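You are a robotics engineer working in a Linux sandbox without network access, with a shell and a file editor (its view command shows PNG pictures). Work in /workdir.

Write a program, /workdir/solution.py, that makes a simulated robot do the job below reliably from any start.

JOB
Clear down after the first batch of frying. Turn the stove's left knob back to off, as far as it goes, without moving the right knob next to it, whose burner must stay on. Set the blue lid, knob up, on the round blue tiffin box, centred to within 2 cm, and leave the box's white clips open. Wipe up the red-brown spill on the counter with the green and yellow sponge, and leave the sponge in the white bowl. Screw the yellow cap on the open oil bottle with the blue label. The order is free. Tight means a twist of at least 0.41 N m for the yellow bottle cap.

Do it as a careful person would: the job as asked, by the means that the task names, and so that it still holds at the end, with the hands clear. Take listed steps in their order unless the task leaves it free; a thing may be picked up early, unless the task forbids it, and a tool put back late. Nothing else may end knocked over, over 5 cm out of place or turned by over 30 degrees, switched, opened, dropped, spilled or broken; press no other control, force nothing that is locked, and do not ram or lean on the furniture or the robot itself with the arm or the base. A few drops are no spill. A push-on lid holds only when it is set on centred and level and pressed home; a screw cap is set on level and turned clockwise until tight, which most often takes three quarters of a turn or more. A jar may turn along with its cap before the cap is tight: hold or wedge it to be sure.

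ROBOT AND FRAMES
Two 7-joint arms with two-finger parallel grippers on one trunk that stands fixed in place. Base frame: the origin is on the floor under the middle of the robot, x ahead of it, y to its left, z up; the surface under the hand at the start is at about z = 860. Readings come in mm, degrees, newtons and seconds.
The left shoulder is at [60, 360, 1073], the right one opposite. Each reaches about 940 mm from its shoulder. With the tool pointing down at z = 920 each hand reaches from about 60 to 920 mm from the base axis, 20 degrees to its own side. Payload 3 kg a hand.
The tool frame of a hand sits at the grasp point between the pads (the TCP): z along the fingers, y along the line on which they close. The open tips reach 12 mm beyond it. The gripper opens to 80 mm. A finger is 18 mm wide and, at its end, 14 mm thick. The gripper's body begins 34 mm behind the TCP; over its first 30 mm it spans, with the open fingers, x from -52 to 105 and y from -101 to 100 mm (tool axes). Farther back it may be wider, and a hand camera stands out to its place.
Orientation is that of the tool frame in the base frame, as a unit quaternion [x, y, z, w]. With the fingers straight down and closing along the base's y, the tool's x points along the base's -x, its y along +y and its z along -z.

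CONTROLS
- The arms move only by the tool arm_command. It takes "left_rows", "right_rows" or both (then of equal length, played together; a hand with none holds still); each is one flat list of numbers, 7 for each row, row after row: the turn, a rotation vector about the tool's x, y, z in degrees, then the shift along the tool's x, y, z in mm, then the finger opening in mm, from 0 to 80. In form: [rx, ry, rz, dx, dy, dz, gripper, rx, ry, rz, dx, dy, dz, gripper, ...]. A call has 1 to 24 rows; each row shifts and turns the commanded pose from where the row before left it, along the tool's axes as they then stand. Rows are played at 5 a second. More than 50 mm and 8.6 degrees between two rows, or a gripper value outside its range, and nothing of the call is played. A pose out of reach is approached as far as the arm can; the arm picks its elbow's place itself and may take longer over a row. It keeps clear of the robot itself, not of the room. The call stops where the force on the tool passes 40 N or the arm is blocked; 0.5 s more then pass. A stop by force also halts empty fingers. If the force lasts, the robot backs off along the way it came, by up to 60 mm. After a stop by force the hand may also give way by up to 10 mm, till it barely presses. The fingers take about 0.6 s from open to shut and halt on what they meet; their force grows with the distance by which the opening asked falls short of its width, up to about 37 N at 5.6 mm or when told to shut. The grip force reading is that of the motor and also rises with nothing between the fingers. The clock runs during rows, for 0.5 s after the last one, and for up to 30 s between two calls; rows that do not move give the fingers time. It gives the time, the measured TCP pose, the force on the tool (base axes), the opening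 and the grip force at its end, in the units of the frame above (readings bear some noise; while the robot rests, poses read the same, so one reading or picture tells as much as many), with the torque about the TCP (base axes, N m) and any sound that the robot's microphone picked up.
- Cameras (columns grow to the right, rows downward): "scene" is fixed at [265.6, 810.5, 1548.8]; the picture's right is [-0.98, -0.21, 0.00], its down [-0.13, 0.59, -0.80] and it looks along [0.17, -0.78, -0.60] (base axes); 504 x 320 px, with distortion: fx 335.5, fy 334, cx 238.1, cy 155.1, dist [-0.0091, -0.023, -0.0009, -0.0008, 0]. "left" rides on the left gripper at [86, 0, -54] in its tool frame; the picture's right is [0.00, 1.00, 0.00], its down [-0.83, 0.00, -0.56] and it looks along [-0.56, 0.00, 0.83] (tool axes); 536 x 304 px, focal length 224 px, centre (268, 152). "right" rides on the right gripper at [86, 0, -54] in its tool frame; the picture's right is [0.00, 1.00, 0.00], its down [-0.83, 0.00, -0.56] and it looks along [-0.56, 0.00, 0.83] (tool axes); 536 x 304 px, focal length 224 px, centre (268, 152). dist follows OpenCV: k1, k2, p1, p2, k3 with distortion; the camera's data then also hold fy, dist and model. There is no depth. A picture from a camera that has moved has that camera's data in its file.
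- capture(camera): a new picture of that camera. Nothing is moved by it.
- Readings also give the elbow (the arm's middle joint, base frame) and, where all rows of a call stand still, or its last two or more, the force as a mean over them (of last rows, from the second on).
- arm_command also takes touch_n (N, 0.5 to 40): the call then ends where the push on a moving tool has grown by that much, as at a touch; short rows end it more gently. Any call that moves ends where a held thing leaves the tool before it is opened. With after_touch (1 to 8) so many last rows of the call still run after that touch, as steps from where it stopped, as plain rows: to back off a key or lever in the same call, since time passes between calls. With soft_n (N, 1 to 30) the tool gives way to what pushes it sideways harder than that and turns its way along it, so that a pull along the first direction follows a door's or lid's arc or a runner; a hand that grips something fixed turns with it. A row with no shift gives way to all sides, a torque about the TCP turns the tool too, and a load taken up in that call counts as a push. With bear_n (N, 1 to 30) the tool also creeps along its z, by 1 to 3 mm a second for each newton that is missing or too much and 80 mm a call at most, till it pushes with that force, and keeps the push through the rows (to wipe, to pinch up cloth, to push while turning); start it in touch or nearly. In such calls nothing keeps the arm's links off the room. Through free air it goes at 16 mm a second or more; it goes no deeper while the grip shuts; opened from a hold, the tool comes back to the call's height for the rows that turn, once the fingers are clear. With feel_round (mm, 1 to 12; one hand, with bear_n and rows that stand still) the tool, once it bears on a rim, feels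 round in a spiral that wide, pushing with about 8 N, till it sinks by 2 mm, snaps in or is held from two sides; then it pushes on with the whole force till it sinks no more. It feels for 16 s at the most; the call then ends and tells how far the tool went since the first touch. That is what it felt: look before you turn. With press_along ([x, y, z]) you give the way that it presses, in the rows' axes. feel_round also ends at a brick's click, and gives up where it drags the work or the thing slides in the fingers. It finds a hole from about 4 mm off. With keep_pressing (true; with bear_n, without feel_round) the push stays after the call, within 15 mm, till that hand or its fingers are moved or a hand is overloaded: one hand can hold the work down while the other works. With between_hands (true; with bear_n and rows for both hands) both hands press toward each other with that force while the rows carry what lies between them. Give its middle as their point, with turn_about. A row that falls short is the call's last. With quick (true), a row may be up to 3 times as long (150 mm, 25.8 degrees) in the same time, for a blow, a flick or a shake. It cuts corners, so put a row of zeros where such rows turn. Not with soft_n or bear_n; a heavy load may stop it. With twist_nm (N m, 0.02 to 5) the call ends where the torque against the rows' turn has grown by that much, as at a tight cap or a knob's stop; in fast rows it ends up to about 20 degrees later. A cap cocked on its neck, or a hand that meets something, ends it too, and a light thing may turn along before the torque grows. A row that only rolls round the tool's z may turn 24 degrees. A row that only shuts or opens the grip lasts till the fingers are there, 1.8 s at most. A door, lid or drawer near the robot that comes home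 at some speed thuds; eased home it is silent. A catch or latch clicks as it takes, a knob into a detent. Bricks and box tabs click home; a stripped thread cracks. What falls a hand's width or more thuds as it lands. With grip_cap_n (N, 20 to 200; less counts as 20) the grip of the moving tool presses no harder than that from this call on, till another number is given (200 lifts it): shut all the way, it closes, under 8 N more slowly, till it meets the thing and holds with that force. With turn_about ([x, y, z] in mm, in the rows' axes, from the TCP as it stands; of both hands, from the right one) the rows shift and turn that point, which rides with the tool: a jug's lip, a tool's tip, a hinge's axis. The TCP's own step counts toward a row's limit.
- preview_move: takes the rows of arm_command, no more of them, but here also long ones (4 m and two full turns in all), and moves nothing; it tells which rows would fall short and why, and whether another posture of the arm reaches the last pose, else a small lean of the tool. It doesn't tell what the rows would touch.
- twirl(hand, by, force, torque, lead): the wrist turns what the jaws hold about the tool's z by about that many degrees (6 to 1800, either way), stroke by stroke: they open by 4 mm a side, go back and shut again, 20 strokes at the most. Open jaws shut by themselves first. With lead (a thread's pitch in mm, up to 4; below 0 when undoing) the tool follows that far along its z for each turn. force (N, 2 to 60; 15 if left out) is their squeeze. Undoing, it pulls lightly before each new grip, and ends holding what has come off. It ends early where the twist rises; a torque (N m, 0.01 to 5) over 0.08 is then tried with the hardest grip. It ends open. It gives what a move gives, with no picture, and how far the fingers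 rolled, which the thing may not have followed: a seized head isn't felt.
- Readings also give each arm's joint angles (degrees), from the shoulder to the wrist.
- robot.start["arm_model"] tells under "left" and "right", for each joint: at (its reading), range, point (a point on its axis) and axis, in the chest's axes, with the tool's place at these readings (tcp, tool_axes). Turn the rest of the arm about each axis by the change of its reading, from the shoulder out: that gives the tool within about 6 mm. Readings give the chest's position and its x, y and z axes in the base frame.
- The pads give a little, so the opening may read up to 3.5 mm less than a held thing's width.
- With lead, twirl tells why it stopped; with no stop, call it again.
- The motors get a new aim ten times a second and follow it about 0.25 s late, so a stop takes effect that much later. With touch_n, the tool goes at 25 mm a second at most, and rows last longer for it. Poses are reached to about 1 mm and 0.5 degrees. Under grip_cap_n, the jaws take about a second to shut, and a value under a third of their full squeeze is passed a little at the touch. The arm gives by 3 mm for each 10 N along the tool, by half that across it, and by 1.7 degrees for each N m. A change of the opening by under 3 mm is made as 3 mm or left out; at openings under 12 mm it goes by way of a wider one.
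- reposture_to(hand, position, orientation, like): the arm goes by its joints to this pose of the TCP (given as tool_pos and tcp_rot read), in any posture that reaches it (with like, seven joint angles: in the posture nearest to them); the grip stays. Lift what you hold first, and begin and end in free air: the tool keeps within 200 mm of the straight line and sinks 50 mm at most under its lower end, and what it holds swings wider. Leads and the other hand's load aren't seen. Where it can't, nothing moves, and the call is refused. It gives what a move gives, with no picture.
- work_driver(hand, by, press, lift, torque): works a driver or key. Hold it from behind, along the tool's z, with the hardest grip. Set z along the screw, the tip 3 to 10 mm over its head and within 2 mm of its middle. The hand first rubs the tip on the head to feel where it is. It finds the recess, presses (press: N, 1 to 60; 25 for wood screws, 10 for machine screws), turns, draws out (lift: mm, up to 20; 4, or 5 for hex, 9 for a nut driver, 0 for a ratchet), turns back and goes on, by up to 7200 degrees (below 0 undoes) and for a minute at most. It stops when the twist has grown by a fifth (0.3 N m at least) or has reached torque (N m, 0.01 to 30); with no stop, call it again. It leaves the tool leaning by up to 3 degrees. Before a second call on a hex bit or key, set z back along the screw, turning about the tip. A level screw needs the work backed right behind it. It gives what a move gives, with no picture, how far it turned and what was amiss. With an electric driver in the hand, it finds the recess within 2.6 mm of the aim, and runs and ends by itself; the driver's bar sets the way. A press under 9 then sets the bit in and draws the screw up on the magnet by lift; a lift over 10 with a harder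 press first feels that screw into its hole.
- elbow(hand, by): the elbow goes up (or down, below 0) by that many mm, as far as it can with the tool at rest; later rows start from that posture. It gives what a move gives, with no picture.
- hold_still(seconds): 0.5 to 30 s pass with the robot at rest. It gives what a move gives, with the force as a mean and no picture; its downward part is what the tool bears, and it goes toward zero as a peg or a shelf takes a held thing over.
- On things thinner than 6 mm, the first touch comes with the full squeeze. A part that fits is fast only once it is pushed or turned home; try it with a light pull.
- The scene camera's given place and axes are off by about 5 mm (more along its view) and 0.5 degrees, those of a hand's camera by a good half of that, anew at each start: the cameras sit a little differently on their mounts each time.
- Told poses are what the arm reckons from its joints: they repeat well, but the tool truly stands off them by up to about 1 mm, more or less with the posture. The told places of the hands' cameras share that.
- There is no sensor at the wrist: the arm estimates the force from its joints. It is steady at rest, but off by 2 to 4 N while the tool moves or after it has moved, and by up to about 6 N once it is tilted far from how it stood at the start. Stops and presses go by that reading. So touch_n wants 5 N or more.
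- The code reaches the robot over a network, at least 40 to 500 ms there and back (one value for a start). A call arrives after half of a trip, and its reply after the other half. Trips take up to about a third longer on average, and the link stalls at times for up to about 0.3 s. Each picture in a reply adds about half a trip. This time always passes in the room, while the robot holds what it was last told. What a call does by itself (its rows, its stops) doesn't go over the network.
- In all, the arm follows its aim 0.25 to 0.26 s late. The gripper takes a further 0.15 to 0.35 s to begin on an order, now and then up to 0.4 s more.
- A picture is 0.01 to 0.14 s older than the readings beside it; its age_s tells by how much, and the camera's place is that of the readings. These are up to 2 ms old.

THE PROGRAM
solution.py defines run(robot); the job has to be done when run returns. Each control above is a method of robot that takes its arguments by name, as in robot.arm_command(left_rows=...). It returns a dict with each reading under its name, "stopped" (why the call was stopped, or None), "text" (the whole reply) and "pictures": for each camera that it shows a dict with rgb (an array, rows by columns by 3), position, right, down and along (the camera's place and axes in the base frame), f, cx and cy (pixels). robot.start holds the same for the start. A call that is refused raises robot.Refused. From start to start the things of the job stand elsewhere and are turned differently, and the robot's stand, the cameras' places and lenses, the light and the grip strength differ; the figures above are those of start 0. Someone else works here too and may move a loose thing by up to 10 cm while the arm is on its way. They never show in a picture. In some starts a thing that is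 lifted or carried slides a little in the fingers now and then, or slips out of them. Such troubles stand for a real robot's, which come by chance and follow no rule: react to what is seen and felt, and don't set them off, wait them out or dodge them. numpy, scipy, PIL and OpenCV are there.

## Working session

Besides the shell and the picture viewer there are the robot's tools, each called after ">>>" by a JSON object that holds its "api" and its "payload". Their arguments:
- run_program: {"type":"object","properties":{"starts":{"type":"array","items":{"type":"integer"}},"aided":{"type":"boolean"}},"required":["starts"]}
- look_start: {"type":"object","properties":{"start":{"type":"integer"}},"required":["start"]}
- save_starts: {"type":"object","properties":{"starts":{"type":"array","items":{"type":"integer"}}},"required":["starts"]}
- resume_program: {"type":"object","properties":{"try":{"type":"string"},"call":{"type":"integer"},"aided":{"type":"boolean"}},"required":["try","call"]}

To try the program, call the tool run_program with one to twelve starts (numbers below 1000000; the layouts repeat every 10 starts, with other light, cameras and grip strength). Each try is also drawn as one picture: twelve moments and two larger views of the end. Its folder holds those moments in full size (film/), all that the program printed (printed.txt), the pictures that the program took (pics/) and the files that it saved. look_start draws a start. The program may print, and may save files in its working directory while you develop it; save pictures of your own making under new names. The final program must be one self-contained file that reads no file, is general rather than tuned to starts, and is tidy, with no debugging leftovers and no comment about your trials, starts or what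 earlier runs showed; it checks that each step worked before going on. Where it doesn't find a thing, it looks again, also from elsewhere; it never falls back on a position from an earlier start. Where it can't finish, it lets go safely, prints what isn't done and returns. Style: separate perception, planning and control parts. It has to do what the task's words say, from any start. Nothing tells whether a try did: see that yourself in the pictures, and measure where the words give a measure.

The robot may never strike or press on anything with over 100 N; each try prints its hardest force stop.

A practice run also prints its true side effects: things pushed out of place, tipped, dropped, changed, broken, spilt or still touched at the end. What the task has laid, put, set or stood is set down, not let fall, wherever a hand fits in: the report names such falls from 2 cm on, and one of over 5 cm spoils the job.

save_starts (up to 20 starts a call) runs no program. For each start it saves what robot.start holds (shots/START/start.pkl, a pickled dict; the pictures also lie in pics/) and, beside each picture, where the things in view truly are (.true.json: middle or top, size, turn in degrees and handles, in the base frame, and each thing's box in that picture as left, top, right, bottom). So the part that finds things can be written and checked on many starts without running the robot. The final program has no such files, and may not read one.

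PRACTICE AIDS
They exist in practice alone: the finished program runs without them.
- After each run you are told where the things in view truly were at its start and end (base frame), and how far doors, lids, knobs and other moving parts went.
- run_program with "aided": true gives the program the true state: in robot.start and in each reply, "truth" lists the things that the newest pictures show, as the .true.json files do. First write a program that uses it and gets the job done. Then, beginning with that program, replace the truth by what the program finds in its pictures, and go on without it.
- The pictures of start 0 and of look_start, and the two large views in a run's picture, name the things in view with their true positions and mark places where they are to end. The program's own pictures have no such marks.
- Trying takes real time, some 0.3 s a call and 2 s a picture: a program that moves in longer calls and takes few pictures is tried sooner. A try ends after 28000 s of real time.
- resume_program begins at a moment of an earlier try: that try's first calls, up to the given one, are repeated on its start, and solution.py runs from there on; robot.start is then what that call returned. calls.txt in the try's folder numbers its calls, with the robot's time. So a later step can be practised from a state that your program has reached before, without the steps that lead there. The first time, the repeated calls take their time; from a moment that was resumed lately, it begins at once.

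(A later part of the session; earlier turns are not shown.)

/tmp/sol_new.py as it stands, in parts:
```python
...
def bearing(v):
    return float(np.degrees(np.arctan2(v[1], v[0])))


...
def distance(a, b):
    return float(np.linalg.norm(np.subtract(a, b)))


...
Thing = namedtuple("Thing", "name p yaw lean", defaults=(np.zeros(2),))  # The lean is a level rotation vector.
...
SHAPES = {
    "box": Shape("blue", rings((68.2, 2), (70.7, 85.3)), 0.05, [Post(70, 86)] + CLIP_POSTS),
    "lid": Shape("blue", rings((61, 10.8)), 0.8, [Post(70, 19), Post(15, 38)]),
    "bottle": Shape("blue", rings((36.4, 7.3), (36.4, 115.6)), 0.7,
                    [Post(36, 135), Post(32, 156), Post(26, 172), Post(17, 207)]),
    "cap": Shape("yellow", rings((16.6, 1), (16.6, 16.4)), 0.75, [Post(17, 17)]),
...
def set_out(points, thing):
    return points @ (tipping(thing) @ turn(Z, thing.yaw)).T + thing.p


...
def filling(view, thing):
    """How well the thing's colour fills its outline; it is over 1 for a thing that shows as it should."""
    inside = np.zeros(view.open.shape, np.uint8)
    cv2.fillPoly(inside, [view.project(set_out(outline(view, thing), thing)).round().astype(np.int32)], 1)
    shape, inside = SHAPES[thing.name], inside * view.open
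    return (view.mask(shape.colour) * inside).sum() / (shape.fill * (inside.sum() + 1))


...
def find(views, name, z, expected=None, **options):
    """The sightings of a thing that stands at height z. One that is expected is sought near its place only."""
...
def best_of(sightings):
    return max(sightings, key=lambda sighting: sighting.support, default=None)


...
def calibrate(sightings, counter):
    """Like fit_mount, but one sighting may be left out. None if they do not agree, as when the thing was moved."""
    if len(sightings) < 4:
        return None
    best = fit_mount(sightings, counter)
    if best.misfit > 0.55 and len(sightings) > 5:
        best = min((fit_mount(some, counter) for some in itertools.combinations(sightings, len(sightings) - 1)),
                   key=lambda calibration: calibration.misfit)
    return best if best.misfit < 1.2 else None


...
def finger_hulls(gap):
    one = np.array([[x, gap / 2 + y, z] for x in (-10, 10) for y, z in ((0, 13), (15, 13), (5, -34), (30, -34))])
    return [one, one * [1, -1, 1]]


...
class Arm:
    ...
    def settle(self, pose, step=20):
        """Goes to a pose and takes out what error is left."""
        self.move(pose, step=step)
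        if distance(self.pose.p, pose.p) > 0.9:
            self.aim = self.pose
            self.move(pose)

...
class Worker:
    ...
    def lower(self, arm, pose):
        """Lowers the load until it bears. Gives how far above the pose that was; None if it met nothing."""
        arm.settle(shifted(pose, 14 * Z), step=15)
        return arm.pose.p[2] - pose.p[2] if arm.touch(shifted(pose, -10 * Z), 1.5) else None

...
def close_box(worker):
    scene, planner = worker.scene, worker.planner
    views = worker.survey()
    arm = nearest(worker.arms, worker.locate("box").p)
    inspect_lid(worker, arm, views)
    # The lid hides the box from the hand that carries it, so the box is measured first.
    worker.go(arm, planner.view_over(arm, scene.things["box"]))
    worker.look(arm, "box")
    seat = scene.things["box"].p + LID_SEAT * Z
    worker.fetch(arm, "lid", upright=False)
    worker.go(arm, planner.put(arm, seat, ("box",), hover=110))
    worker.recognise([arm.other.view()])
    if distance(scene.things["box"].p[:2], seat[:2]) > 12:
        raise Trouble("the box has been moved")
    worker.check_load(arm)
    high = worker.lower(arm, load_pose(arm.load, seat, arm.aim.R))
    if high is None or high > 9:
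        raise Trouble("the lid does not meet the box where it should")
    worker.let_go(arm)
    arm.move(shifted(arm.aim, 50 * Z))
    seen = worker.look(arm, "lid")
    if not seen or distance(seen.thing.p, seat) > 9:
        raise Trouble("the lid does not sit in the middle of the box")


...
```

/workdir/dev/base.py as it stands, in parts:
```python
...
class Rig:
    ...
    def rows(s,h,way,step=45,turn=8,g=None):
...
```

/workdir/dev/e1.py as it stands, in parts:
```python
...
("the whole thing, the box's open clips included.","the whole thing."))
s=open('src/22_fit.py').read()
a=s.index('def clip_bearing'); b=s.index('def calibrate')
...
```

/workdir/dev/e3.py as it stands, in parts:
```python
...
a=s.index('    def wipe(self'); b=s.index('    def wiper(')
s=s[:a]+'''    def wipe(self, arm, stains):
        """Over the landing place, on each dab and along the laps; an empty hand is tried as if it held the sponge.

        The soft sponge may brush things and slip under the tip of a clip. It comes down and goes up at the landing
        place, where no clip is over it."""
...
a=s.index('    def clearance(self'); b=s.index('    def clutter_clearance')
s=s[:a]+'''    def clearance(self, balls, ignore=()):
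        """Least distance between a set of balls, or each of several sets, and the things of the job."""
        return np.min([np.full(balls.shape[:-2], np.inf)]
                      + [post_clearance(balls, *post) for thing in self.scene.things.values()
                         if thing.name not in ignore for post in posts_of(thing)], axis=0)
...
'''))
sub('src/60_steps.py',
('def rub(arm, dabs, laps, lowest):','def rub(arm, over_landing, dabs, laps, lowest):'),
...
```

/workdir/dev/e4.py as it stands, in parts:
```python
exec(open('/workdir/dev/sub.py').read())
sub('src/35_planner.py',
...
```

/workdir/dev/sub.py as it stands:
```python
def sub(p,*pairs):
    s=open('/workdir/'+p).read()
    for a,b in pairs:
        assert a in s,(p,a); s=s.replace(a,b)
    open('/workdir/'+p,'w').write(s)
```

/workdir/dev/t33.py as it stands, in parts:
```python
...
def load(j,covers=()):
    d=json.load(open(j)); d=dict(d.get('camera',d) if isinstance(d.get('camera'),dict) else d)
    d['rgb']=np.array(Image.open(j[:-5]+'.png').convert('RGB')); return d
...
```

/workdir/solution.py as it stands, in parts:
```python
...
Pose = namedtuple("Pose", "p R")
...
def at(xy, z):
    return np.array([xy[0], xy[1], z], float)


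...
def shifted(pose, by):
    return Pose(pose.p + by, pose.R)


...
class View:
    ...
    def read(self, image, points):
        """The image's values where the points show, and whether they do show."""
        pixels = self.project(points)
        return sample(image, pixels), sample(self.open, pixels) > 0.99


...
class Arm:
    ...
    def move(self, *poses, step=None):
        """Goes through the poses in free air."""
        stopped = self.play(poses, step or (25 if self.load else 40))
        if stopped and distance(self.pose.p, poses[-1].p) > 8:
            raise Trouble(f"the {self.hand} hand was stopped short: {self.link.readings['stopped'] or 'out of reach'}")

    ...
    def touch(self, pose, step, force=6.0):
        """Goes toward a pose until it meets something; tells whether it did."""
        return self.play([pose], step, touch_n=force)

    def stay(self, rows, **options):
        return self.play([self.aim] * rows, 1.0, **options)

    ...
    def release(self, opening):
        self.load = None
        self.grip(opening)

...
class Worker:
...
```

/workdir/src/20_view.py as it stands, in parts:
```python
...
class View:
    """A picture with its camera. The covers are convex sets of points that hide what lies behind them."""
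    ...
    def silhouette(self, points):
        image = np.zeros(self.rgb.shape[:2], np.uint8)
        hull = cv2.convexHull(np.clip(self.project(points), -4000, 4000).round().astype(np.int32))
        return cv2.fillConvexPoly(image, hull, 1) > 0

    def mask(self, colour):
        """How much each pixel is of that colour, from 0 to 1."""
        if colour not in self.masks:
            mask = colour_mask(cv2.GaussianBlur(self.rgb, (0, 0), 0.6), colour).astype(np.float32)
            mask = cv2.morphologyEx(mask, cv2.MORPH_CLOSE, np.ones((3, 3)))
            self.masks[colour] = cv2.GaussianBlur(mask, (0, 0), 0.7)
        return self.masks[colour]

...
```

View /workdir/dev/a.png

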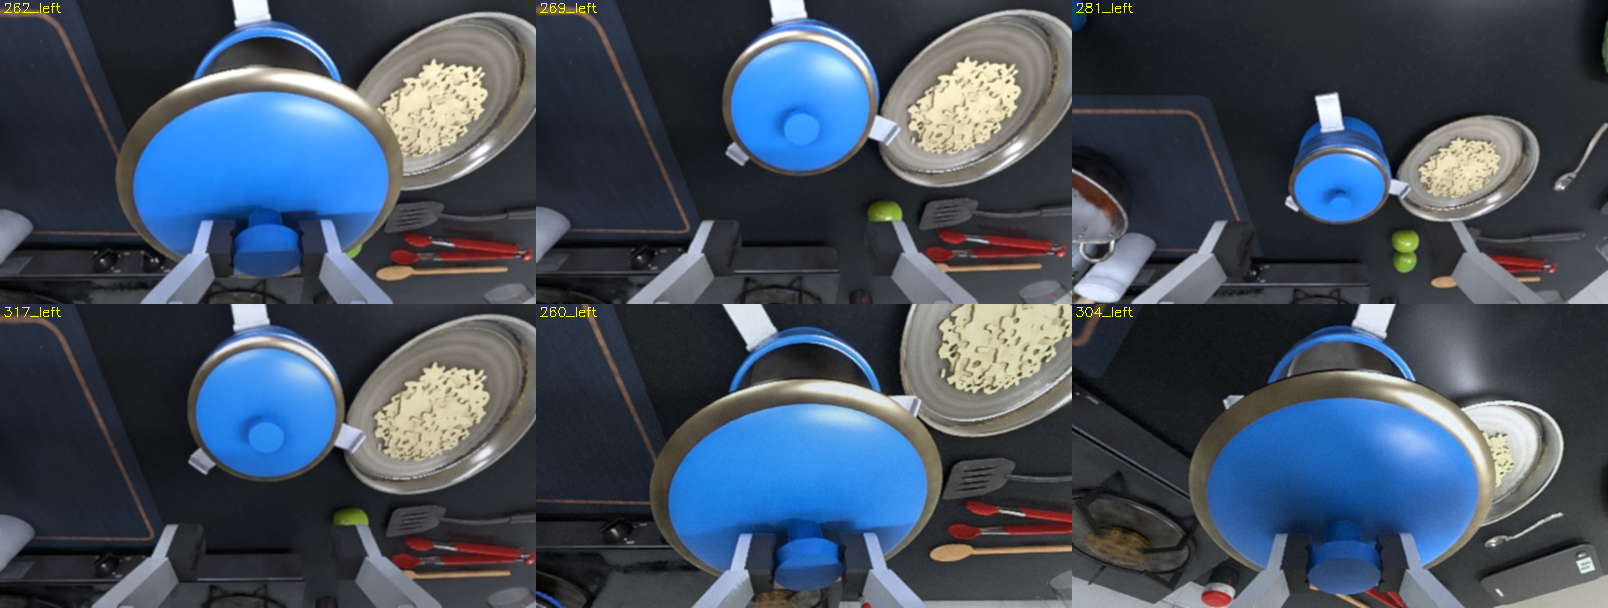

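>>> {"api": "resume_program", "payload": {"try": "065_start803", "call": 224}}

```text
start 803: the program ran to its end; ended at 590 s after 15 calls; force stops 0; side effects: tiffin lid is still touched; picture: runs/067_start803/film.png
truly, at the start (base frame, mm): left stove knob middle [934.0, 105.0, 906.0], turned to 90.0 degrees (shut 0.0, open 170.0); tiffin lid middle [386.0, 390.0, 879.0], turned 142.0 degrees; blue tiffin box middle [730.0, 315.0, 903.0], turned 83.0 degrees; sponge middle [362.0, 72.0, 876.0]; blue oil bottle middle [412.0, -147.0, 961.0], turned -31.0 degrees; right stove knob middle [934.0, 15.0, 906.0], turned to 90.0 degrees (shut 0.0, open 170.0); back tiffin clip middle [645.0, 264.0, 906.0], turned to 100.0 degrees (shut 0.0, open 100.0); kadai pan middle [674.0, -140.0, 908.0], turned -90.0 degrees; mustard cup middle [602.0, -301.0, 885.0], turned -90.0 degrees; cumin cup middle [562.0, -350.0, 885.0], turned -90.0 degrees; coriander cup middle [663.0, -311.0, 885.0], turned -90.0 degrees; cereal bowl middle [410.0, -331.0, 894.0], turned 4.0 degrees; chilli cup middle [624.0, -359.0, 885.0], turned -90.0 degrees; side tiffin clip middle [735.0, 414.0, 906.0], turned to 100.0 degrees (shut 0.0, open 100.0); blue work mat middle [734.0, -83.0, 861.0], turned -90.0 degrees; salt jar lid middle [879.0, -156.0, 967.0], turned -90.0 degrees
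truly, at the end (base frame, mm): left stove knob middle [934.0, 105.0, 906.0], turned to -0.0 degrees (shut 0.0, open 170.0); tiffin lid middle [733.0, 314.0, 965.0], turned 137.0 degrees; blue tiffin box middle [730.0, 315.0, 903.0], turned 83.0 degrees; sponge middle [411.0, -331.0, 900.0]; mixing bowl top [410.0, -331.0, 868.0], turned 4.0 degrees; blue oil bottle middle [412.0, -146.0, 961.0], turned -38.0 degrees; right stove knob middle [934.0, 15.0, 906.0], turned to 90.0 degrees (shut 0.0, open 170.0); front tiffin clip middle [809.0, 255.0, 906.0], turned to 100.0 degrees (shut 0.0, open 100.0); side tiffin clip middle [736.0, 414.0, 906.0], turned to 100.0 degrees (shut 0.0, open 100.0); back tiffin clip middle [645.0, 264.0, 906.0], turned to 100.0 degrees (shut 0.0, open 100.0); lime middle [850.0, 460.0, 883.0], turned -90.0 degrees; semolina plate middle [665.0, 530.0, 873.0], turned -90.0 degrees; lime middle [925.0, 470.0, 883.0], turned -30.0 degrees; yellow bottle cap middle [412.0, -146.0, 1057.0], turned -111.0 degrees; left pan support middle [1078.0, 265.0, 952.0], turned -90.0 degrees; cereal bowl middle [410.0, -331.0, 894.0], turned 4.0 degrees
truly, parts that move: left stove knob turns from 0 (shut) to 170 (open) degrees: 90 at the start, -0 to 90 on the way, -0 at the end; right stove knob turns from 0 (shut) to 170 (open) degrees: 90 at the start, 90 to 90 on the way, 90 at the end; back tiffin clip turns from 0 (shut) to 100 (open) degrees: 100 at the start, 100 to 100 on the way, 100 at the end; side tiffin clip turns from 0 (shut) to 100 (open) degrees: 100 at the start, 100 to 100 on the way, 100 at the end; front tiffin clip turns from 0 (shut) to 100 (open) degrees: 100 at the start, 100 to 100 on the way, 100 at the end; left counter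 cupboard door turns from 0 (shut) to 108 (open) degrees: 0 at the start, 0 to 0 on the way, 0 at the end
start [730.2, 315.7, 981.8] F [-1.5, 0.6, 0.8] T [0.14, -0.06, 0.04] 28.3 None
[ 0.9 26.1  3.4 95.6 -2.  58.1  5.2]
touch [729.8, 315.7, 981.0] F [-1.0, 1.0, 0.2] T [0.08, -0.02, -0.11] 28.3 stopped in row 5 (left hand): the force on the tool changed by as much as was asked; the c
touch [730.1, 315.7, 980.5] F [-0.9, 0.6, 0.4] T [0.16, -0.09, -0.06] 28.3 stopped in row 5 (left hand): the force on the tool changed by as much as was asked; the c
touch [730.5, 315.6, 980.9] F [-0.7, 2.4, 0.5] T [0.0, -0.09, -0.1] 28.3 stopped in row 4 (left hand): the force on the tool changed by as much as was asked; the c
touch [730.1, 315.7, 980.5] F [-0.7, 2.5, -0.7] T [-0.01, -0.05, 0.01] 28.3 stopped in row 4 (left hand): the force on the tool changed by as much as was asked; the c
up [729.9, 315.7, 994.1] F [-0.6, 1.2, -2.2] T [0.0, 0.04, -0.06] 28.4 None
step [729.9, 315.9, 992.6] F [-0.7, 1.5, -1.9] T [-0.05, 0.01, -0.04] 28.4 None
step [730.0, 316.0, 991.3] F [-0.8, 1.5, -2.0] T [-0.07, 0.01, 0.0] 28.4 None
step [730.0, 315.7, 989.7] F [-0.9, 1.3, -1.9] T [-0.04, 0.0, 0.02] 28.4 None
step [729.9, 315.8, 988.4] F [-0.5, 1.5, -1.9] T [-0.06, 0.05, -0.01] 28.4 None
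step [730.1, 315.6, 987.1] F [-0.6, 1.6, -1.6] T [-0.04, 0.02, 0.06] 28.4 None
step [729.8, 315.8, 985.5] F [-0.6, 1.2, -1.4] T [0.0, 0.04, 0.07] 28.4 None
step [730.1, 315.5, 983.9] F [-0.5, 1.1, -1.6] T [-0.02, 0.06, 0.07] 28.4 None
step [730.1, 315.8, 982.6] F [-1.0, 1.5, -1.5] T [-0.01, 0.01, 0.05] 28.4 None
step [730.2, 315.8, 981.1] F [-1.1, 1.5, -0.7] T [0.05, -0.02, 0.07] 28.4 None
step [730.3, 315.6, 980.7] F [-1.2, 0.8, 2.1] T [0.22, 0.0, 0.06] 28.3 None
```

```bash
cd /workdir && cat src/*.py > solution.py && cat >> solution.py <<'P'
def run(robot):
    robot.start['arm_model'] = _MODEL
    w = Worker(robot); a = w.arms[0]; a.opening = 0.0
    def show(t):
        r = a.link.readings; print(t, round(r['t'],1), r['left_tool_pos'], 'F', r['left_wrist_force'], r['left_finger_gap'], ';'.join(l[:260] for l in r['text'].split('\n') if not l.startswith(('left_', 'right_', 'chest', 't:', 'left joints', 'right joints'))))
    a.move(shifted(a.aim, 8 * Z))
    a.touch(Pose(at(a.aim.p, 962), a.aim.R), 1.5); show('touch')
    for i in range(2):
        a.stay(4, bear_n=8, feel_round=7); show('feel')
    a.release(60); a.move(shifted(a.aim, 60 * Z))
P
python - <<'P' >> solution.py
import pickle
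print('_MODEL =',repr(pickle.load(open('/workdir/shots/0/start.pkl','rb'))['arm_model']))
P
```

```text
(no output)
```

>>> {"api": "resume_program", "payload": {"try": "065_start803", "call": 224}}

```text
start 803: the program ran to its end; ended at 613 s after 6 calls; force stops 0; side effects: none; picture: runs/068_start803/film.png
truly, at the start (base frame, mm): left stove knob middle [934.0, 105.0, 906.0], turned to 90.0 degrees (shut 0.0, open 170.0); tiffin lid middle [386.0, 390.0, 879.0], turned 142.0 degrees; blue tiffin box middle [730.0, 315.0, 903.0], turned 83.0 degrees; sponge middle [362.0, 72.0, 876.0]; blue oil bottle middle [412.0, -147.0, 961.0], turned -31.0 degrees; right stove knob middle [934.0, 15.0, 906.0], turned to 90.0 degrees (shut 0.0, open 170.0); back tiffin clip middle [645.0, 264.0, 906.0], turned to 100.0 degrees (shut 0.0, open 100.0); kadai pan middle [674.0, -140.0, 908.0], turned -90.0 degrees; mustard cup middle [602.0, -301.0, 885.0], turned -90.0 degrees; cumin cup middle [562.0, -350.0, 885.0], turned -90.0 degrees; coriander cup middle [663.0, -311.0, 885.0], turned -90.0 degrees; cereal bowl middle [410.0, -331.0, 894.0], turned 4.0 degrees; chilli cup middle [624.0, -359.0, 885.0], turned -90.0 degrees; side tiffin clip middle [735.0, 414.0, 906.0], turned to 100.0 degrees (shut 0.0, open 100.0); blue work mat middle [734.0, -83.0, 861.0], turned -90.0 degrees; salt jar lid middle [879.0, -156.0, 967.0], turned -90.0 degrees
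truly, at the end (base frame, mm): left stove knob middle [934.0, 105.0, 906.0], turned to -0.0 degrees (shut 0.0, open 170.0); tiffin lid middle [734.0, 316.0, 960.0], turned 139.0 degrees; blue tiffin box middle [732.0, 318.0, 903.0], turned 63.0 degrees; sponge middle [411.0, -331.0, 900.0]; mixing bowl top [410.0, -331.0, 868.0], turned 4.0 degrees; blue oil bottle middle [412.0, -146.0, 961.0], turned -38.0 degrees; right stove knob middle [934.0, 15.0, 906.0], turned to 90.0 degrees (shut 0.0, open 170.0); front tiffin clip middle [786.0, 234.0, 906.0], turned to 100.0 degrees (shut 0.0, open 100.0); back tiffin clip middle [634.0, 300.0, 906.0], turned to 100.0 degrees (shut 0.0, open 100.0); side tiffin clip middle [772.0, 410.0, 906.0], turned to 100.0 degrees (shut 0.0, open 100.0); lime middle [850.0, 460.0, 883.0], turned -90.0 degrees; semolina plate middle [665.0, 530.0, 873.0], turned -90.0 degrees; yellow bottle cap middle [412.0, -146.0, 1057.0], turned -111.0 degrees; lime middle [925.0, 470.0, 883.0], turned -30.0 degrees; left pan support middle [1078.0, 265.0, 952.0], turned -90.0 degrees; cereal bowl middle [410.0, -331.0, 894.0], turned 4.0 degrees
truly, parts that move: left stove knob turns from 0 (shut) to 170 (open) degrees: 90 at the start, -0 to 90 on the way, -0 at the end; right stove knob turns from 0 (shut) to 170 (open) degrees: 90 at the start, 90 to 90 on the way, 90 at the end; back tiffin clip turns from 0 (shut) to 100 (open) degrees: 100 at the start, 100 to 100 on the way, 100 at the end; side tiffin clip turns from 0 (shut) to 100 (open) degrees: 100 at the start, 100 to 100 on the way, 100 at the end; front tiffin clip turns from 0 (shut) to 100 (open) degrees: 100 at the start, 100 to 100 on the way, 100 at the end
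touch 574.6 [730.6, 316.0, 981.6] F [-0.6, 0.4, 1.0] 28.3 stopped in row 9 (left hand): the force on the tool changed by as much as was asked; the commanded pose now lies on the row's line, as far along as the tool got
feel 592.1 [725.0, 317.1, 975.2] F [-0.3, -2.2, 5.6] 28.4 the left tool went since the first touch: [-4.9, 1.5, -5.8]
feel 609.2 [731.4, 316.3, 974.9] F [0.4, 3.2, 7.4] 28.4 the left tool went since the first touch: [6.3, -1.0, -0.3]
```

>>> {"api": "resume_program", "payload": {"try": "065_start811", "call": 239}}

```text
start 811: the program ran to its end; ended at 578 s after 6 calls; force stops 0; side effects: none; picture: runs/069_start811/film.png
truly, at the start (base frame, mm): left stove knob middle [934.0, 55.0, 906.0], turned to 90.0 degrees (shut 0.0, open 170.0); tiffin lid middle [320.0, 211.0, 879.0], turned 171.0 degrees; blue tiffin box middle [570.0, 243.0, 903.0], turned 57.0 degrees; sponge middle [318.0, 76.0, 876.0]; mixing bowl top [396.0, -414.0, 868.0], turned 163.0 degrees; blue oil bottle middle [314.0, -173.0, 961.0], turned 41.0 degrees; right stove knob middle [934.0, -35.0, 906.0], turned to 90.0 degrees (shut 0.0, open 170.0); mustard cup middle [602.0, -351.0, 885.0], turned -90.0 degrees; cumin cup middle [563.0, -399.0, 885.0], turned -90.0 degrees; cereal bowl middle [396.0, -414.0, 894.0], turned 163.0 degrees; front tiffin clip middle [615.0, 154.0, 906.0], turned to 100.0 degrees (shut 0.0, open 100.0); back tiffin clip middle [471.0, 235.0, 906.0], turned to 100.0 degrees (shut 0.0, open 100.0); kadai pan middle [674.0, -190.0, 908.0], turned -90.0 degrees; chilli cup middle [624.0, -409.0, 885.0], turned -90.0 degrees; coriander cup middle [663.0, -361.0, 885.0], turned -90.0 degrees; round spice box middle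 [624.0, -409.0, 890.0], turned -90.0 degrees
truly, at the end (base frame, mm): left stove knob middle [934.0, 55.0, 906.0], turned to -0.0 degrees (shut 0.0, open 170.0); tiffin lid middle [559.0, 231.0, 963.0], turned -140.0 degrees; blue tiffin box middle [561.0, 237.0, 903.0], turned 55.0 degrees; sponge middle [396.0, -413.0, 900.0]; mixing bowl top [396.0, -414.0, 868.0], turned 163.0 degrees; blue oil bottle middle [314.0, -173.0, 961.0], turned 43.0 degrees; right stove knob middle [934.0, -35.0, 906.0], turned to 90.0 degrees (shut 0.0, open 170.0); front tiffin clip middle [604.0, 147.0, 906.0], turned to 100.0 degrees (shut 0.0, open 100.0); back tiffin clip middle [462.0, 231.0, 906.0], turned to 100.0 degrees (shut 0.0, open 100.0); side tiffin clip middle [612.0, 323.0, 906.0], turned to 100.0 degrees (shut 0.0, open 100.0); yellow bottle cap middle [314.0, -173.0, 1057.0], turned -106.0 degrees; semolina plate middle [665.0, 480.0, 873.0], turned -90.0 degrees; lime middle [850.0, 410.0, 883.0], turned -90.0 degrees; cereal bowl middle [396.0, -414.0, 894.0], turned 163.0 degrees; lime middle [925.0, 420.0, 883.0], turned -30.0 degrees; blue work mat middle [736.0, -134.0, 861.0], turned -90.0 degrees
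truly, parts that move: left stove knob turns from 0 (shut) to 170 (open) degrees: 90 at the start, -0 to 90 on the way, -0 at the end; right stove knob turns from 0 (shut) to 170 (open) degrees: 90 at the start, 90 to 90 on the way, 90 at the end; front tiffin clip turns from 0 (shut) to 100 (open) degrees: 100 at the start, 100 to 100 on the way, 100 at the end; back tiffin clip turns from 0 (shut) to 100 (open) degrees: 100 at the start, 100 to 100 on the way, 100 at the end; side tiffin clip turns from 0 (shut) to 100 (open) degrees: 100 at the start, 100 to 100 on the way, 100 at the end
touch 540.8 [569.9, 239.2, 978.8] F [0.9, 0.6, -0.9] 28.3 stopped in row 9 (left hand): the force on the tool changed by as much as was asked; the commanded pose now lies on the row's line, as far along as the tool got
feel 558.0 [565.0, 235.6, 976.8] F [-0.3, -0.8, 7.5] 28.3 the left tool went since the first touch: [-4.2, -3.5, -1.2]
feel 574.9 [560.8, 233.1, 977.1] F [1.6, 2.0, 6.5] 28.3 the left tool went since the first touch: [-4.1, -2.7, 0.0]
```

```bash
cd /workdir && python - <<'P'
s=open('solution.py').read()
s=s.replace('''    for i in range(2):
        a.stay(4, bear_n=8, feel_round=7); show('feel')
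''','')
open('solution.py','w').write(s)
P
```

```text
(no output)
```

>>> {"api": "resume_program", "payload": {"try": "065_start803", "call": 224}}

```text
start 803: the program ran to its end; ended at 578 s after 4 calls; force stops 0; side effects: none; picture: runs/070_start803/film.png
truly, at the start (base frame, mm): left stove knob middle [934.0, 105.0, 906.0], turned to 90.0 degrees (shut 0.0, open 170.0); tiffin lid middle [386.0, 390.0, 879.0], turned 142.0 degrees; blue tiffin box middle [730.0, 315.0, 903.0], turned 83.0 degrees; sponge middle [362.0, 72.0, 876.0]; blue oil bottle middle [412.0, -147.0, 961.0], turned -31.0 degrees; right stove knob middle [934.0, 15.0, 906.0], turned to 90.0 degrees (shut 0.0, open 170.0); back tiffin clip middle [645.0, 264.0, 906.0], turned to 100.0 degrees (shut 0.0, open 100.0); kadai pan middle [674.0, -140.0, 908.0], turned -90.0 degrees; mustard cup middle [602.0, -301.0, 885.0], turned -90.0 degrees; cumin cup middle [562.0, -350.0, 885.0], turned -90.0 degrees; coriander cup middle [663.0, -311.0, 885.0], turned -90.0 degrees; cereal bowl middle [410.0, -331.0, 894.0], turned 4.0 degrees; chilli cup middle [624.0, -359.0, 885.0], turned -90.0 degrees; side tiffin clip middle [735.0, 414.0, 906.0], turned to 100.0 degrees (shut 0.0, open 100.0); blue work mat middle [734.0, -83.0, 861.0], turned -90.0 degrees; salt jar lid middle [879.0, -156.0, 967.0], turned -90.0 degrees
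truly, at the end (base frame, mm): left stove knob middle [934.0, 105.0, 906.0], turned to -0.0 degrees (shut 0.0, open 170.0); tiffin lid middle [732.0, 313.0, 960.0], turned 137.0 degrees; blue tiffin box middle [730.0, 315.0, 903.0], turned 83.0 degrees; sponge middle [411.0, -331.0, 900.0]; mixing bowl top [410.0, -331.0, 868.0], turned 4.0 degrees; blue oil bottle middle [412.0, -146.0, 961.0], turned -38.0 degrees; right stove knob middle [934.0, 15.0, 906.0], turned to 90.0 degrees (shut 0.0, open 170.0); side tiffin clip middle [735.0, 414.0, 906.0], turned to 100.0 degrees (shut 0.0, open 100.0); back tiffin clip middle [645.0, 264.0, 906.0], turned to 100.0 degrees (shut 0.0, open 100.0); front tiffin clip middle [810.0, 255.0, 906.0], turned to 100.0 degrees (shut 0.0, open 100.0); lime middle [850.0, 460.0, 883.0], turned -90.0 degrees; semolina plate middle [665.0, 530.0, 873.0], turned -90.0 degrees; yellow bottle cap middle [412.0, -146.0, 1057.0], turned -111.0 degrees; lime middle [925.0, 470.0, 883.0], turned -30.0 degrees; left pan support middle [1078.0, 265.0, 952.0], turned -90.0 degrees; cereal bowl middle [410.0, -331.0, 894.0], turned 4.0 degrees
truly, parts that move: left stove knob turns from 0 (shut) to 170 (open) degrees: 90 at the start, -0 to 90 on the way, -0 at the end; right stove knob turns from 0 (shut) to 170 (open) degrees: 90 at the start, 90 to 90 on the way, 90 at the end; back tiffin clip turns from 0 (shut) to 100 (open) degrees: 100 at the start, 100 to 100 on the way, 100 at the end; side tiffin clip turns from 0 (shut) to 100 (open) degrees: 100 at the start, 100 to 100 on the way, 100 at the end; front tiffin clip turns from 0 (shut) to 100 (open) degrees: 100 at the start, 100 to 100 on the way, 100 at the end
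touch 574.6 [730.6, 316.0, 981.6] F [-0.6, 0.4, 1.0] 28.3 stopped in row 9 (left hand): the force on the tool changed by as much as was asked; the commanded pose now lies on the row's line, as far along as the tool got
```

>>> {"api": "resume_program", "payload": {"try": "065_start811", "call": 239}}

```text
start 811: the program ran to its end; ended at 543 s after 4 calls; force stops 0; side effects: none; picture: runs/071_start811/film.png
truly, at the start (base frame, mm): left stove knob middle [934.0, 55.0, 906.0], turned to 90.0 degrees (shut 0.0, open 170.0); tiffin lid middle [320.0, 211.0, 879.0], turned 171.0 degrees; blue tiffin box middle [570.0, 243.0, 903.0], turned 57.0 degrees; sponge middle [318.0, 76.0, 876.0]; mixing bowl top [396.0, -414.0, 868.0], turned 163.0 degrees; blue oil bottle middle [314.0, -173.0, 961.0], turned 41.0 degrees; right stove knob middle [934.0, -35.0, 906.0], turned to 90.0 degrees (shut 0.0, open 170.0); mustard cup middle [602.0, -351.0, 885.0], turned -90.0 degrees; cumin cup middle [563.0, -399.0, 885.0], turned -90.0 degrees; cereal bowl middle [396.0, -414.0, 894.0], turned 163.0 degrees; front tiffin clip middle [615.0, 154.0, 906.0], turned to 100.0 degrees (shut 0.0, open 100.0); back tiffin clip middle [471.0, 235.0, 906.0], turned to 100.0 degrees (shut 0.0, open 100.0); kadai pan middle [674.0, -190.0, 908.0], turned -90.0 degrees; chilli cup middle [624.0, -409.0, 885.0], turned -90.0 degrees; coriander cup middle [663.0, -361.0, 885.0], turned -90.0 degrees; round spice box middle [624.0, -409.0, 890.0], turned -90.0 degrees
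truly, at the end (base frame, mm): left stove knob middle [934.0, 55.0, 906.0], turned to -0.0 degrees (shut 0.0, open 170.0); tiffin lid middle [568.0, 239.0, 963.0], turned -140.0 degrees; blue tiffin box middle [570.0, 243.0, 903.0], turned 57.0 degrees; sponge middle [396.0, -413.0, 900.0]; mixing bowl top [396.0, -414.0, 868.0], turned 163.0 degrees; blue oil bottle middle [314.0, -173.0, 961.0], turned 43.0 degrees; right stove knob middle [934.0, -35.0, 906.0], turned to 90.0 degrees (shut 0.0, open 170.0); front tiffin clip middle [615.0, 154.0, 906.0], turned to 100.0 degrees (shut 0.0, open 100.0); back tiffin clip middle [471.0, 235.0, 906.0], turned to 100.0 degrees (shut 0.0, open 100.0); side tiffin clip middle [619.0, 330.0, 906.0], turned to 100.0 degrees (shut 0.0, open 100.0); yellow bottle cap middle [314.0, -173.0, 1057.0], turned -106.0 degrees; semolina plate middle [665.0, 480.0, 873.0], turned -90.0 degrees; lime middle [850.0, 410.0, 883.0], turned -90.0 degrees; cereal bowl middle [396.0, -414.0, 894.0], turned 163.0 degrees; lime middle [925.0, 420.0, 883.0], turned -30.0 degrees; blue work mat middle [736.0, -134.0, 861.0], turned -90.0 degrees
truly, parts that move: left stove knob turns from 0 (shut) to 170 (open) degrees: 90 at the start, -0 to 90 on the way, -0 at the end; right stove knob turns from 0 (shut) to 170 (open) degrees: 90 at the start, 90 to 90 on the way, 90 at the end; front tiffin clip turns from 0 (shut) to 100 (open) degrees: 100 at the start, 100 to 100 on the way, 100 at the end; back tiffin clip turns from 0 (shut) to 100 (open) degrees: 100 at the start, 100 to 100 on the way, 100 at the end; side tiffin clip turns from 0 (shut) to 100 (open) degrees: 100 at the start, 100 to 100 on the way, 100 at the end
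touch 540.8 [569.4, 239.5, 978.7] F [0.6, 0.7, -0.6] 28.3 stopped in row 9 (left hand): the force on the tool changed by as much as was asked; the commanded pose now lies on the row's line, as far along as the tool got
```

```bash
cd /workdir && python - <<'P'
exec(open('/workdir/dev/sub.py').read())
sub('src/50_job.py',("arm.settle(shifted(pose, 14 * Z), step=15)","arm.settle(shifted(pose, 22 * Z), step=15)"))
sub('src/60_steps.py',("if high is None or high > 9:","if high is None or high > 17:"))
sub('src/22_fit.py',("    if len(sightings) < 4:\n","    if len(sightings) < 5:\n"),("best.misfit < 1.2","best.misfit < 0.8"))
P
cat src/*.py > /tmp/sol_new.py; cp /tmp/sol_new.py solution.py; head -c 900 shots/0/pics/000_left.true.json; ls shots | tr '\n' ' '; df -h /workdir | tail -1
```

```text
{"time_s": 0.0, "things": [{"name": "left stove knob", "centre": [934.0, 5.0, 906.0], "handles": [[928.0, 5.0, 906.0]], "moves": "turns", "axis": [-1.0, 0.0, 0.0], "pivot": [944.0, 5.0, 906.0], "now": 90.0, "shut_open": [0.0, 170.0], "box": [210, 227, 226, 244]}, {"name": "tiffin lid", "centre": [325.0, 308.0, 879.0], "size": [140.0, 140.0, 38.0], "yaw": 164.0, "tilt": 0, "foot_top_z": [860.0, 898.0]}, {"name": "blue tiffin box", "centre": [626.0, 216.0, 903.0], "size": [138.0, 138.0, 86.0], "yaw": -175.0, "tilt": 0, "foot_top_z": [860.0, 946.0], "box": [271, 93, 352, 177]}, {"name": "sponge", "centre": [319.0, 7.0, 876.0], "corners": [[370.0, -12.0, 863.0], [356.0, 47.0, 877.0], [268.0, 26.0, 889.0], [282.0, -33.0, 877.0]], "top_z": 892.0}, {"name": "blue oil bottle", "centre": [406.0, -117.0, 961.0], "size": [71.0, 71.0, 202.0], "yaw": -8.0, "tilt": 0, "foot_top_z": [860.0, 1062.0], "b0 1 10 11 12 13 14 15 16 17 18 19 2 20 21 22 23 24 25 26 27 28 29 3 30 31 32 33 34 35 36 37 38 39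 4 5 6 7 8 9 /dev/vda        252G  9.1G   73G  12% /
```

>>> {"api": "save_starts", "payload": {"starts": [1000,1001,1002,1003,1004,1005,1006,1007,1008,1009,1010,1011,1012,1013,1014,1015,1016,1017,1018,1019]}}

```text
shots/1000: start.pkl, pics/000_scene.true.json, pics/000_right.true.json, pics/000_left.true.json
shots/1001: start.pkl, pics/000_scene.true.json, pics/000_right.true.json, pics/000_left.true.json
shots/1002: start.pkl, pics/000_scene.true.json, pics/000_right.true.json, pics/000_left.true.json
shots/1003: start.pkl, pics/000_scene.true.json, pics/000_right.true.json, pics/000_left.true.json
shots/1004: start.pkl, pics/000_scene.true.json, pics/000_right.true.json, pics/000_left.true.json
shots/1005: start.pkl, pics/000_scene.true.json, pics/000_right.true.json, pics/000_left.true.json
shots/1006: start.pkl, pics/000_scene.true.json, pics/000_right.true.json, pics/000_left.true.json
shots/1007: start.pkl, pics/000_scene.true.json, pics/000_right.true.json, pics/000_left.true.json
shots/1008: start.pkl, pics/000_scene.true.json, pics/000_right.true.json, pics/000_left.true.json
shots/1009: start.pkl, pics/000_scene.true.json, pics/000_right.true.json, pics/000_left.true.json
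shots/1010: start.pkl, pics/000_scene.true.json, pics/000_right.true.json, pics/000_left.true.json
shots/1011: start.pkl, pics/000_scene.true.json, pics/000_right.true.json, pics/000_left.true.json
shots/1012: start.pkl, pics/000_scene.true.json, pics/000_right.true.json, pics/000_left.true.json
shots/1013: start.pkl, pics/000_scene.true.json, pics/000_right.true.json, pics/000_left.true.json
shots/1014: start.pkl, pics/000_scene.true.json, pics/000_right.true.json, pics/000_left.true.json
shots/1015: start.pkl, pics/000_scene.true.json, pics/000_right.true.json, pics/000_left.true.json
shots/1016: start.pkl, pics/000_scene.true.json, pics/000_right.true.json, pics/000_left.true.json
shots/1017: start.pkl, pics/000_scene.true.json, pics/000_right.true.json, pics/000_left.true.json
shots/1018: start.pkl, pics/000_scene.true.json, pics/000_right.true.json, pics/000_left.true.json
shots/1019: start.pkl, pics/000_scene.true.json, pics/000_right.true.json, pics/000_left.true.json
```

>>> {"api": "save_starts", "payload": {"starts": [1020,1021,1022,1023,1024,1025,1026,1027,1028,1029,1030,1031,1032,1033,1034,1035,1036,1037,1038,1039]}}

```text
shots/1020: start.pkl, pics/000_scene.true.json, pics/000_right.true.json, pics/000_left.true.json
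shots/1021: start.pkl, pics/000_scene.true.json, pics/000_right.true.json, pics/000_left.true.json
shots/1022: start.pkl, pics/000_scene.true.json, pics/000_right.true.json, pics/000_left.true.json
shots/1023: start.pkl, pics/000_scene.true.json, pics/000_right.true.json, pics/000_left.true.json
shots/1024: start.pkl, pics/000_scene.true.json, pics/000_right.true.json, pics/000_left.true.json
shots/1025: start.pkl, pics/000_scene.true.json, pics/000_right.true.json, pics/000_left.true.json
shots/1026: start.pkl, pics/000_scene.true.json, pics/000_right.true.json, pics/000_left.true.json
shots/1027: start.pkl, pics/000_scene.true.json, pics/000_right.true.json, pics/000_left.true.json
shots/1028: start.pkl, pics/000_scene.true.json, pics/000_right.true.json, pics/000_left.true.json
shots/1029: start.pkl, pics/000_scene.true.json, pics/000_right.true.json, pics/000_left.true.json
shots/1030: start.pkl, pics/000_scene.true.json, pics/000_right.true.json, pics/000_left.true.json
shots/1031: start.pkl, pics/000_scene.true.json, pics/000_right.true.json, pics/000_left.true.json
shots/1032: start.pkl, pics/000_scene.true.json, pics/000_right.true.json, pics/000_left.true.json
shots/1033: start.pkl, pics/000_scene.true.json, pics/000_right.true.json, pics/000_left.true.json
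shots/1034: start.pkl, pics/000_scene.true.json, pics/000_right.true.json, pics/000_left.true.json
shots/1035: start.pkl, pics/000_scene.true.json, pics/000_right.true.json, pics/000_left.true.json
shots/1036: start.pkl, pics/000_scene.true.json, pics/000_right.true.json, pics/000_left.true.json
shots/1037: start.pkl, pics/000_scene.true.json, pics/000_right.true.json, pics/000_left.true.json
shots/1038: start.pkl, pics/000_scene.true.json, pics/000_right.true.json, pics/000_left.true.json
shots/1039: start.pkl, pics/000_scene.true.json, pics/000_right.true.json, pics/000_left.true.json
```

>>> {"api": "save_starts", "payload": {"starts": [1040,1041,1042,1043,1044,1045,1046,1047,1048,1049,1050,1051,1052,1053,1054,1055,1056,1057,1058,1059]}}

```text
shots/1040: start.pkl, pics/000_scene.true.json, pics/000_right.true.json, pics/000_left.true.json
shots/1041: start.pkl, pics/000_scene.true.json, pics/000_right.true.json, pics/000_left.true.json
shots/1042: start.pkl, pics/000_scene.true.json, pics/000_right.true.json, pics/000_left.true.json
shots/1043: start.pkl, pics/000_scene.true.json, pics/000_right.true.json, pics/000_left.true.json
shots/1044: start.pkl, pics/000_scene.true.json, pics/000_right.true.json, pics/000_left.true.json
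shots/1045: start.pkl, pics/000_scene.true.json, pics/000_right.true.json, pics/000_left.true.json
shots/1046: start.pkl, pics/000_scene.true.json, pics/000_right.true.json, pics/000_left.true.json
shots/1047: start.pkl, pics/000_scene.true.json, pics/000_right.true.json, pics/000_left.true.json
shots/1048: start.pkl, pics/000_scene.true.json, pics/000_right.true.json, pics/000_left.true.json
shots/1049: start.pkl, pics/000_scene.true.json, pics/000_right.true.json, pics/000_left.true.json
shots/1050: start.pkl, pics/000_scene.true.json, pics/000_right.true.json, pics/000_left.true.json
shots/1051: start.pkl, pics/000_scene.true.json, pics/000_right.true.json, pics/000_left.true.json
shots/1052: start.pkl, pics/000_scene.true.json, pics/000_right.true.json, pics/000_left.true.json
shots/1053: start.pkl, pics/000_scene.true.json, pics/000_right.true.json, pics/000_left.true.json
shots/1054: start.pkl, pics/000_scene.true.json, pics/000_right.true.json, pics/000_left.true.json
shots/1055: start.pkl, pics/000_scene.true.json, pics/000_right.true.json, pics/000_left.true.json
shots/1056: start.pkl, pics/000_scene.true.json, pics/000_right.true.json, pics/000_left.true.json
shots/1057: start.pkl, pics/000_scene.true.json, pics/000_right.true.json, pics/000_left.true.json
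shots/1058: start.pkl, pics/000_scene.true.json, pics/000_right.true.json, pics/000_left.true.json
shots/1059: start.pkl, pics/000_scene.true.json, pics/000_right.true.json, pics/000_left.true.json
```

>>> {"api": "save_starts", "payload": {"starts": [1060,1061,1062,1063,1064,1065,1066,1067,1068,1069,1070,1071,1072,1073,1074,1075,1076,1077,1078,1079]}}

```text
shots/1060: start.pkl, pics/000_scene.true.json, pics/000_right.true.json, pics/000_left.true.json
shots/1061: start.pkl, pics/000_scene.true.json, pics/000_right.true.json, pics/000_left.true.json
shots/1062: start.pkl, pics/000_scene.true.json, pics/000_right.true.json, pics/000_left.true.json
shots/1063: start.pkl, pics/000_scene.true.json, pics/000_right.true.json, pics/000_left.true.json
shots/1064: start.pkl, pics/000_scene.true.json, pics/000_right.true.json, pics/000_left.true.json
shots/1065: start.pkl, pics/000_scene.true.json, pics/000_right.true.json, pics/000_left.true.json
shots/1066: start.pkl, pics/000_scene.true.json, pics/000_right.true.json, pics/000_left.true.json
shots/1067: start.pkl, pics/000_scene.true.json, pics/000_right.true.json, pics/000_left.true.json
shots/1068: start.pkl, pics/000_scene.true.json, pics/000_right.true.json, pics/000_left.true.json
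shots/1069: start.pkl, pics/000_scene.true.json, pics/000_right.true.json, pics/000_left.true.json
shots/1070: start.pkl, pics/000_scene.true.json, pics/000_right.true.json, pics/000_left.true.json
shots/1071: start.pkl, pics/000_scene.true.json, pics/000_right.true.json, pics/000_left.true.json
shots/1072: start.pkl, pics/000_scene.true.json, pics/000_right.true.json, pics/000_left.true.json
shots/1073: start.pkl, pics/000_scene.true.json, pics/000_right.true.json, pics/000_left.true.json
shots/1074: start.pkl, pics/000_scene.true.json, pics/000_right.true.json, pics/000_left.true.json
shots/1075: start.pkl, pics/000_scene.true.json, pics/000_right.true.json, pics/000_left.true.json
shots/1076: start.pkl, pics/000_scene.true.json, pics/000_right.true.json, pics/000_left.true.json
shots/1077: start.pkl, pics/000_scene.true.json, pics/000_right.true.json, pics/000_left.true.json
shots/1078: start.pkl, pics/000_scene.true.json, pics/000_right.true.json, pics/000_left.true.json
shots/1079: start.pkl, pics/000_scene.true.json, pics/000_right.true.json, pics/000_left.true.json
```

```bash
cd /workdir && cat > dev/t44.py <<'P'
# how well each thing's colour fills its true outline, and whether it is found, in the start pictures
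import sys,glob,os,json,importlib,pickle,numpy as np
sys.path[:0]=['/tmp','/workdir']
from multiprocessing import Pool
S=importlib.import_module(sys.argv[1])
N={'lid':'tiffin lid','box':'blue tiffin box','bottle':'blue oil bottle','cap':'yellow bottle cap','sponge':'sponge','bowl':'cereal bowl'}
def one(k):
    class R: start=pickle.load(open(f'/workdir/shots/{k}/start.pkl','rb'))
    w=S.Worker(R()); out=[]; T={}
    for c in ('scene','left','right'):
        for t in json.load(open(f'/workdir/shots/{k}/pics/000_{c}.true.json'))['things']: T[t['name']]=t
    for a in w.arms:
        p=a.pose; v=S.View(R.start['pictures'][a.hand],np.zeros(6),[c@p.R.T+p.p for c in S.finger_hulls(80)])
        for n,m in N.items():
            if m not in T: continue
            t=T[m]; yaw=0
            if n=='sponge': c=np.array(t['corners']); yaw=S.bearing(c[0]-c[3])
            th=S.Thing(n,S.at(t['centre'],860),yaw); pts=S.set_out(S.SHAPES[n].points,th)
            sh=v.read(v.open,pts)[1].mean()
            if sh<0.9: continue
            s=S.best_of(S.find([v],n,860.))
            out.append((k,a.hand[0],n,round(float(S.filling(v,th)),2),s and round(S.distance(s.thing.p,th.p),1),s and round(float(s.support),2),int(np.median(v.rgb.max(-1)))))
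    return out
if __name__=='__main__':
    ks=sorted(int(os.path.basename(d)) for d in glob.glob('/workdir/shots/*'))
    R=[r for o in Pool(2).map(one,ks) for r in o]; pickle.dump(R,open(f'/tmp/fill_{sys.argv[1]}.pk','wb'))
    for n in N:
        r=[x for x in R if x[2]==n]
        if r: print(n,len(r),'fill pct',np.percentile([x[3] for x in r],(0,2,10,50)).round(2),'bad:',[(x[0],x[1],x[3],x[4]) for x in r if x[4] is None or x[4]>14])
P
export OMP_NUM_THREADS=1; time python dev/t44.py solution_065; python dev/t44.py sol_new
```

```text
lid 5 fill pct [1.02 1.03 1.09 1.2 ] bad: []
box 109 fill pct [3.91 5.36 6.25 8.69] bad: []
bottle 20 fill pct [0.56 0.77 1.12 1.28] bad: [(20, 'r', 1.13, None), (34, 'r', 1.14, None), (1014, 'r', 0.56, None), (1039, 'r', 1.12, None), (1054, 'r', 1.27, None)]
lid 5 fill pct [1.17 1.17 1.18 1.2 ] bad: []
box 109 fill pct [3.91 5.36 6.25 8.69] bad: []
bottle 20 fill pct [0.56 0.77 1.12 1.28] bad: [(20, 'r', 1.13, None), (34, 'r', 1.14, None), (1014, 'r', 0.56, None), (1039, 'r', 1.12, None), (1054, 'r', 1.27, None)]
real	0m7.559s
user	0m12.916s
sys	0m0.430s
```

```bash
cd /workdir && cat > dev/t45.py <<'P'
# colour fill of each thing's true outline, in all three start pictures
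import sys,glob,os,json,importlib,pickle,numpy as np,cv2
from PIL import Image
sys.path[:0]=['/tmp','/workdir']
from multiprocessing import Pool
S=importlib.import_module(sys.argv[1])
N={'lid':'tiffin lid','bottle':'blue oil bottle','cap':'yellow bottle cap','sponge':'sponge','bowl':'cereal bowl'}
def one(k):
    class R: start=pickle.load(open(f'/workdir/shots/{k}/start.pkl','rb'))
    w=S.Worker(R()); out=[]; T={}
    for c in ('scene','left','right'):
        for t in json.load(open(f'/workdir/shots/{k}/pics/000_{c}.true.json'))['things']: T[t['name']]=t
    for a in w.arms:
        p=a.pose; v=S.View(R.start['pictures'][a.hand],np.zeros(6),[c@p.R.T+p.p for c in S.finger_hulls(80)])
        for n,m in N.items():
            if m not in T: continue
            t=T[m]; yaw=0
            if n=='sponge': c=np.array(t['corners']); yaw=S.bearing(c[0]-c[3])
            th=S.Thing(n,S.at(t['centre'],860),yaw); pts=S.set_out(S.SHAPES[n].points,th)
            sil=v.silhouette(pts); ins=cv2.erode((sil&(v.open>0.5)).astype(np.uint8),np.ones((7,7)))>0
            if ins.sum()<300 or n=='bottle': continue
            px=np.argwhere(ins).mean(0).round().astype(int); crop=np.pad(v.rgb,((50,50),(50,50),(0,0)))[px[0]:px[0]+100,px[1]:px[1]+100]
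            out.append((k,a.hand[0],n,round(float(v.mask(S.SHAPES[n].colour)[ins].mean()),2),crop))
    return out
if __name__=='__main__':
    ks=sorted(int(os.path.basename(d)) for d in glob.glob('/workdir/shots/*'))
    R=[r for o in Pool(2).map(one,ks) for r in o]; rows=[]
    for n in N:
        r=sorted([x for x in R if x[2]==n],key=lambda x:x[3])
        if r:
            print(n,len(r),'worst',[(x[0],x[1],x[3]) for x in r[:8]],'median',r[len(r)//2][3]); rows.append(np.hstack([x[4] for x in (r*12)[:12]]))
    Image.fromarray(np.vstack(rows)).save('/workdir/dev/a.png')
P
export OMP_NUM_THREADS=1; python dev/t45.py solution_065; python dev/t45.py sol_new
```

```text
lid 52 worst [(1062, 'l', 0.83), (1053, 'l', 0.87), (1039, 'r', 0.89), (12, 'r', 0.91), (1038, 'r', 0.93), (1068, 'l', 0.93), (1079, 'r', 0.93), (1009, 'l', 0.94)] median 0.99
sponge 10 worst [(1023, 'l', 0.61), (1053, 'l', 0.75), (1055, 'r', 0.75), (1045, 'r', 0.85), (1055, 'l', 0.87), (22, 'l', 1.0), (39, 'l', 1.0), (1032, 'l', 1.0)] median 1.0
bowl 31 worst [(1014, 'l', 0.96), (1, 'r', 0.99), (0, 'r', 1.0), (3, 'r', 1.0), (13, 'r', 1.0), (14, 'r', 1.0), (24, 'r', 1.0), (34, 'r', 1.0)] median 1.0
lid 52 worst [(1038, 'r', 0.93), (1079, 'r', 0.93), (1009, 'l', 0.94), (1068, 'l', 0.94), (12, 'r', 0.95), (1023, 'l', 0.95), (1032, 'r', 0.95), (9, 'r', 0.96)] median 1.0
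sponge 10 worst [(1023, 'l', 0.61), (1053, 'l', 0.75), (1055, 'r', 0.75), (1045, 'r', 0.85), (1055, 'l', 0.87), (22, 'l', 1.0), (39, 'l', 1.0), (1032, 'l', 1.0)] median 1.0
bowl 31 worst [(1014, 'l', 0.96), (1, 'r', 0.99), (0, 'r', 1.0), (3, 'r', 1.0), (13, 'r', 1.0), (14, 'r', 1.0), (24, 'r', 1.0), (34, 'r', 1.0)] median 1.0
```

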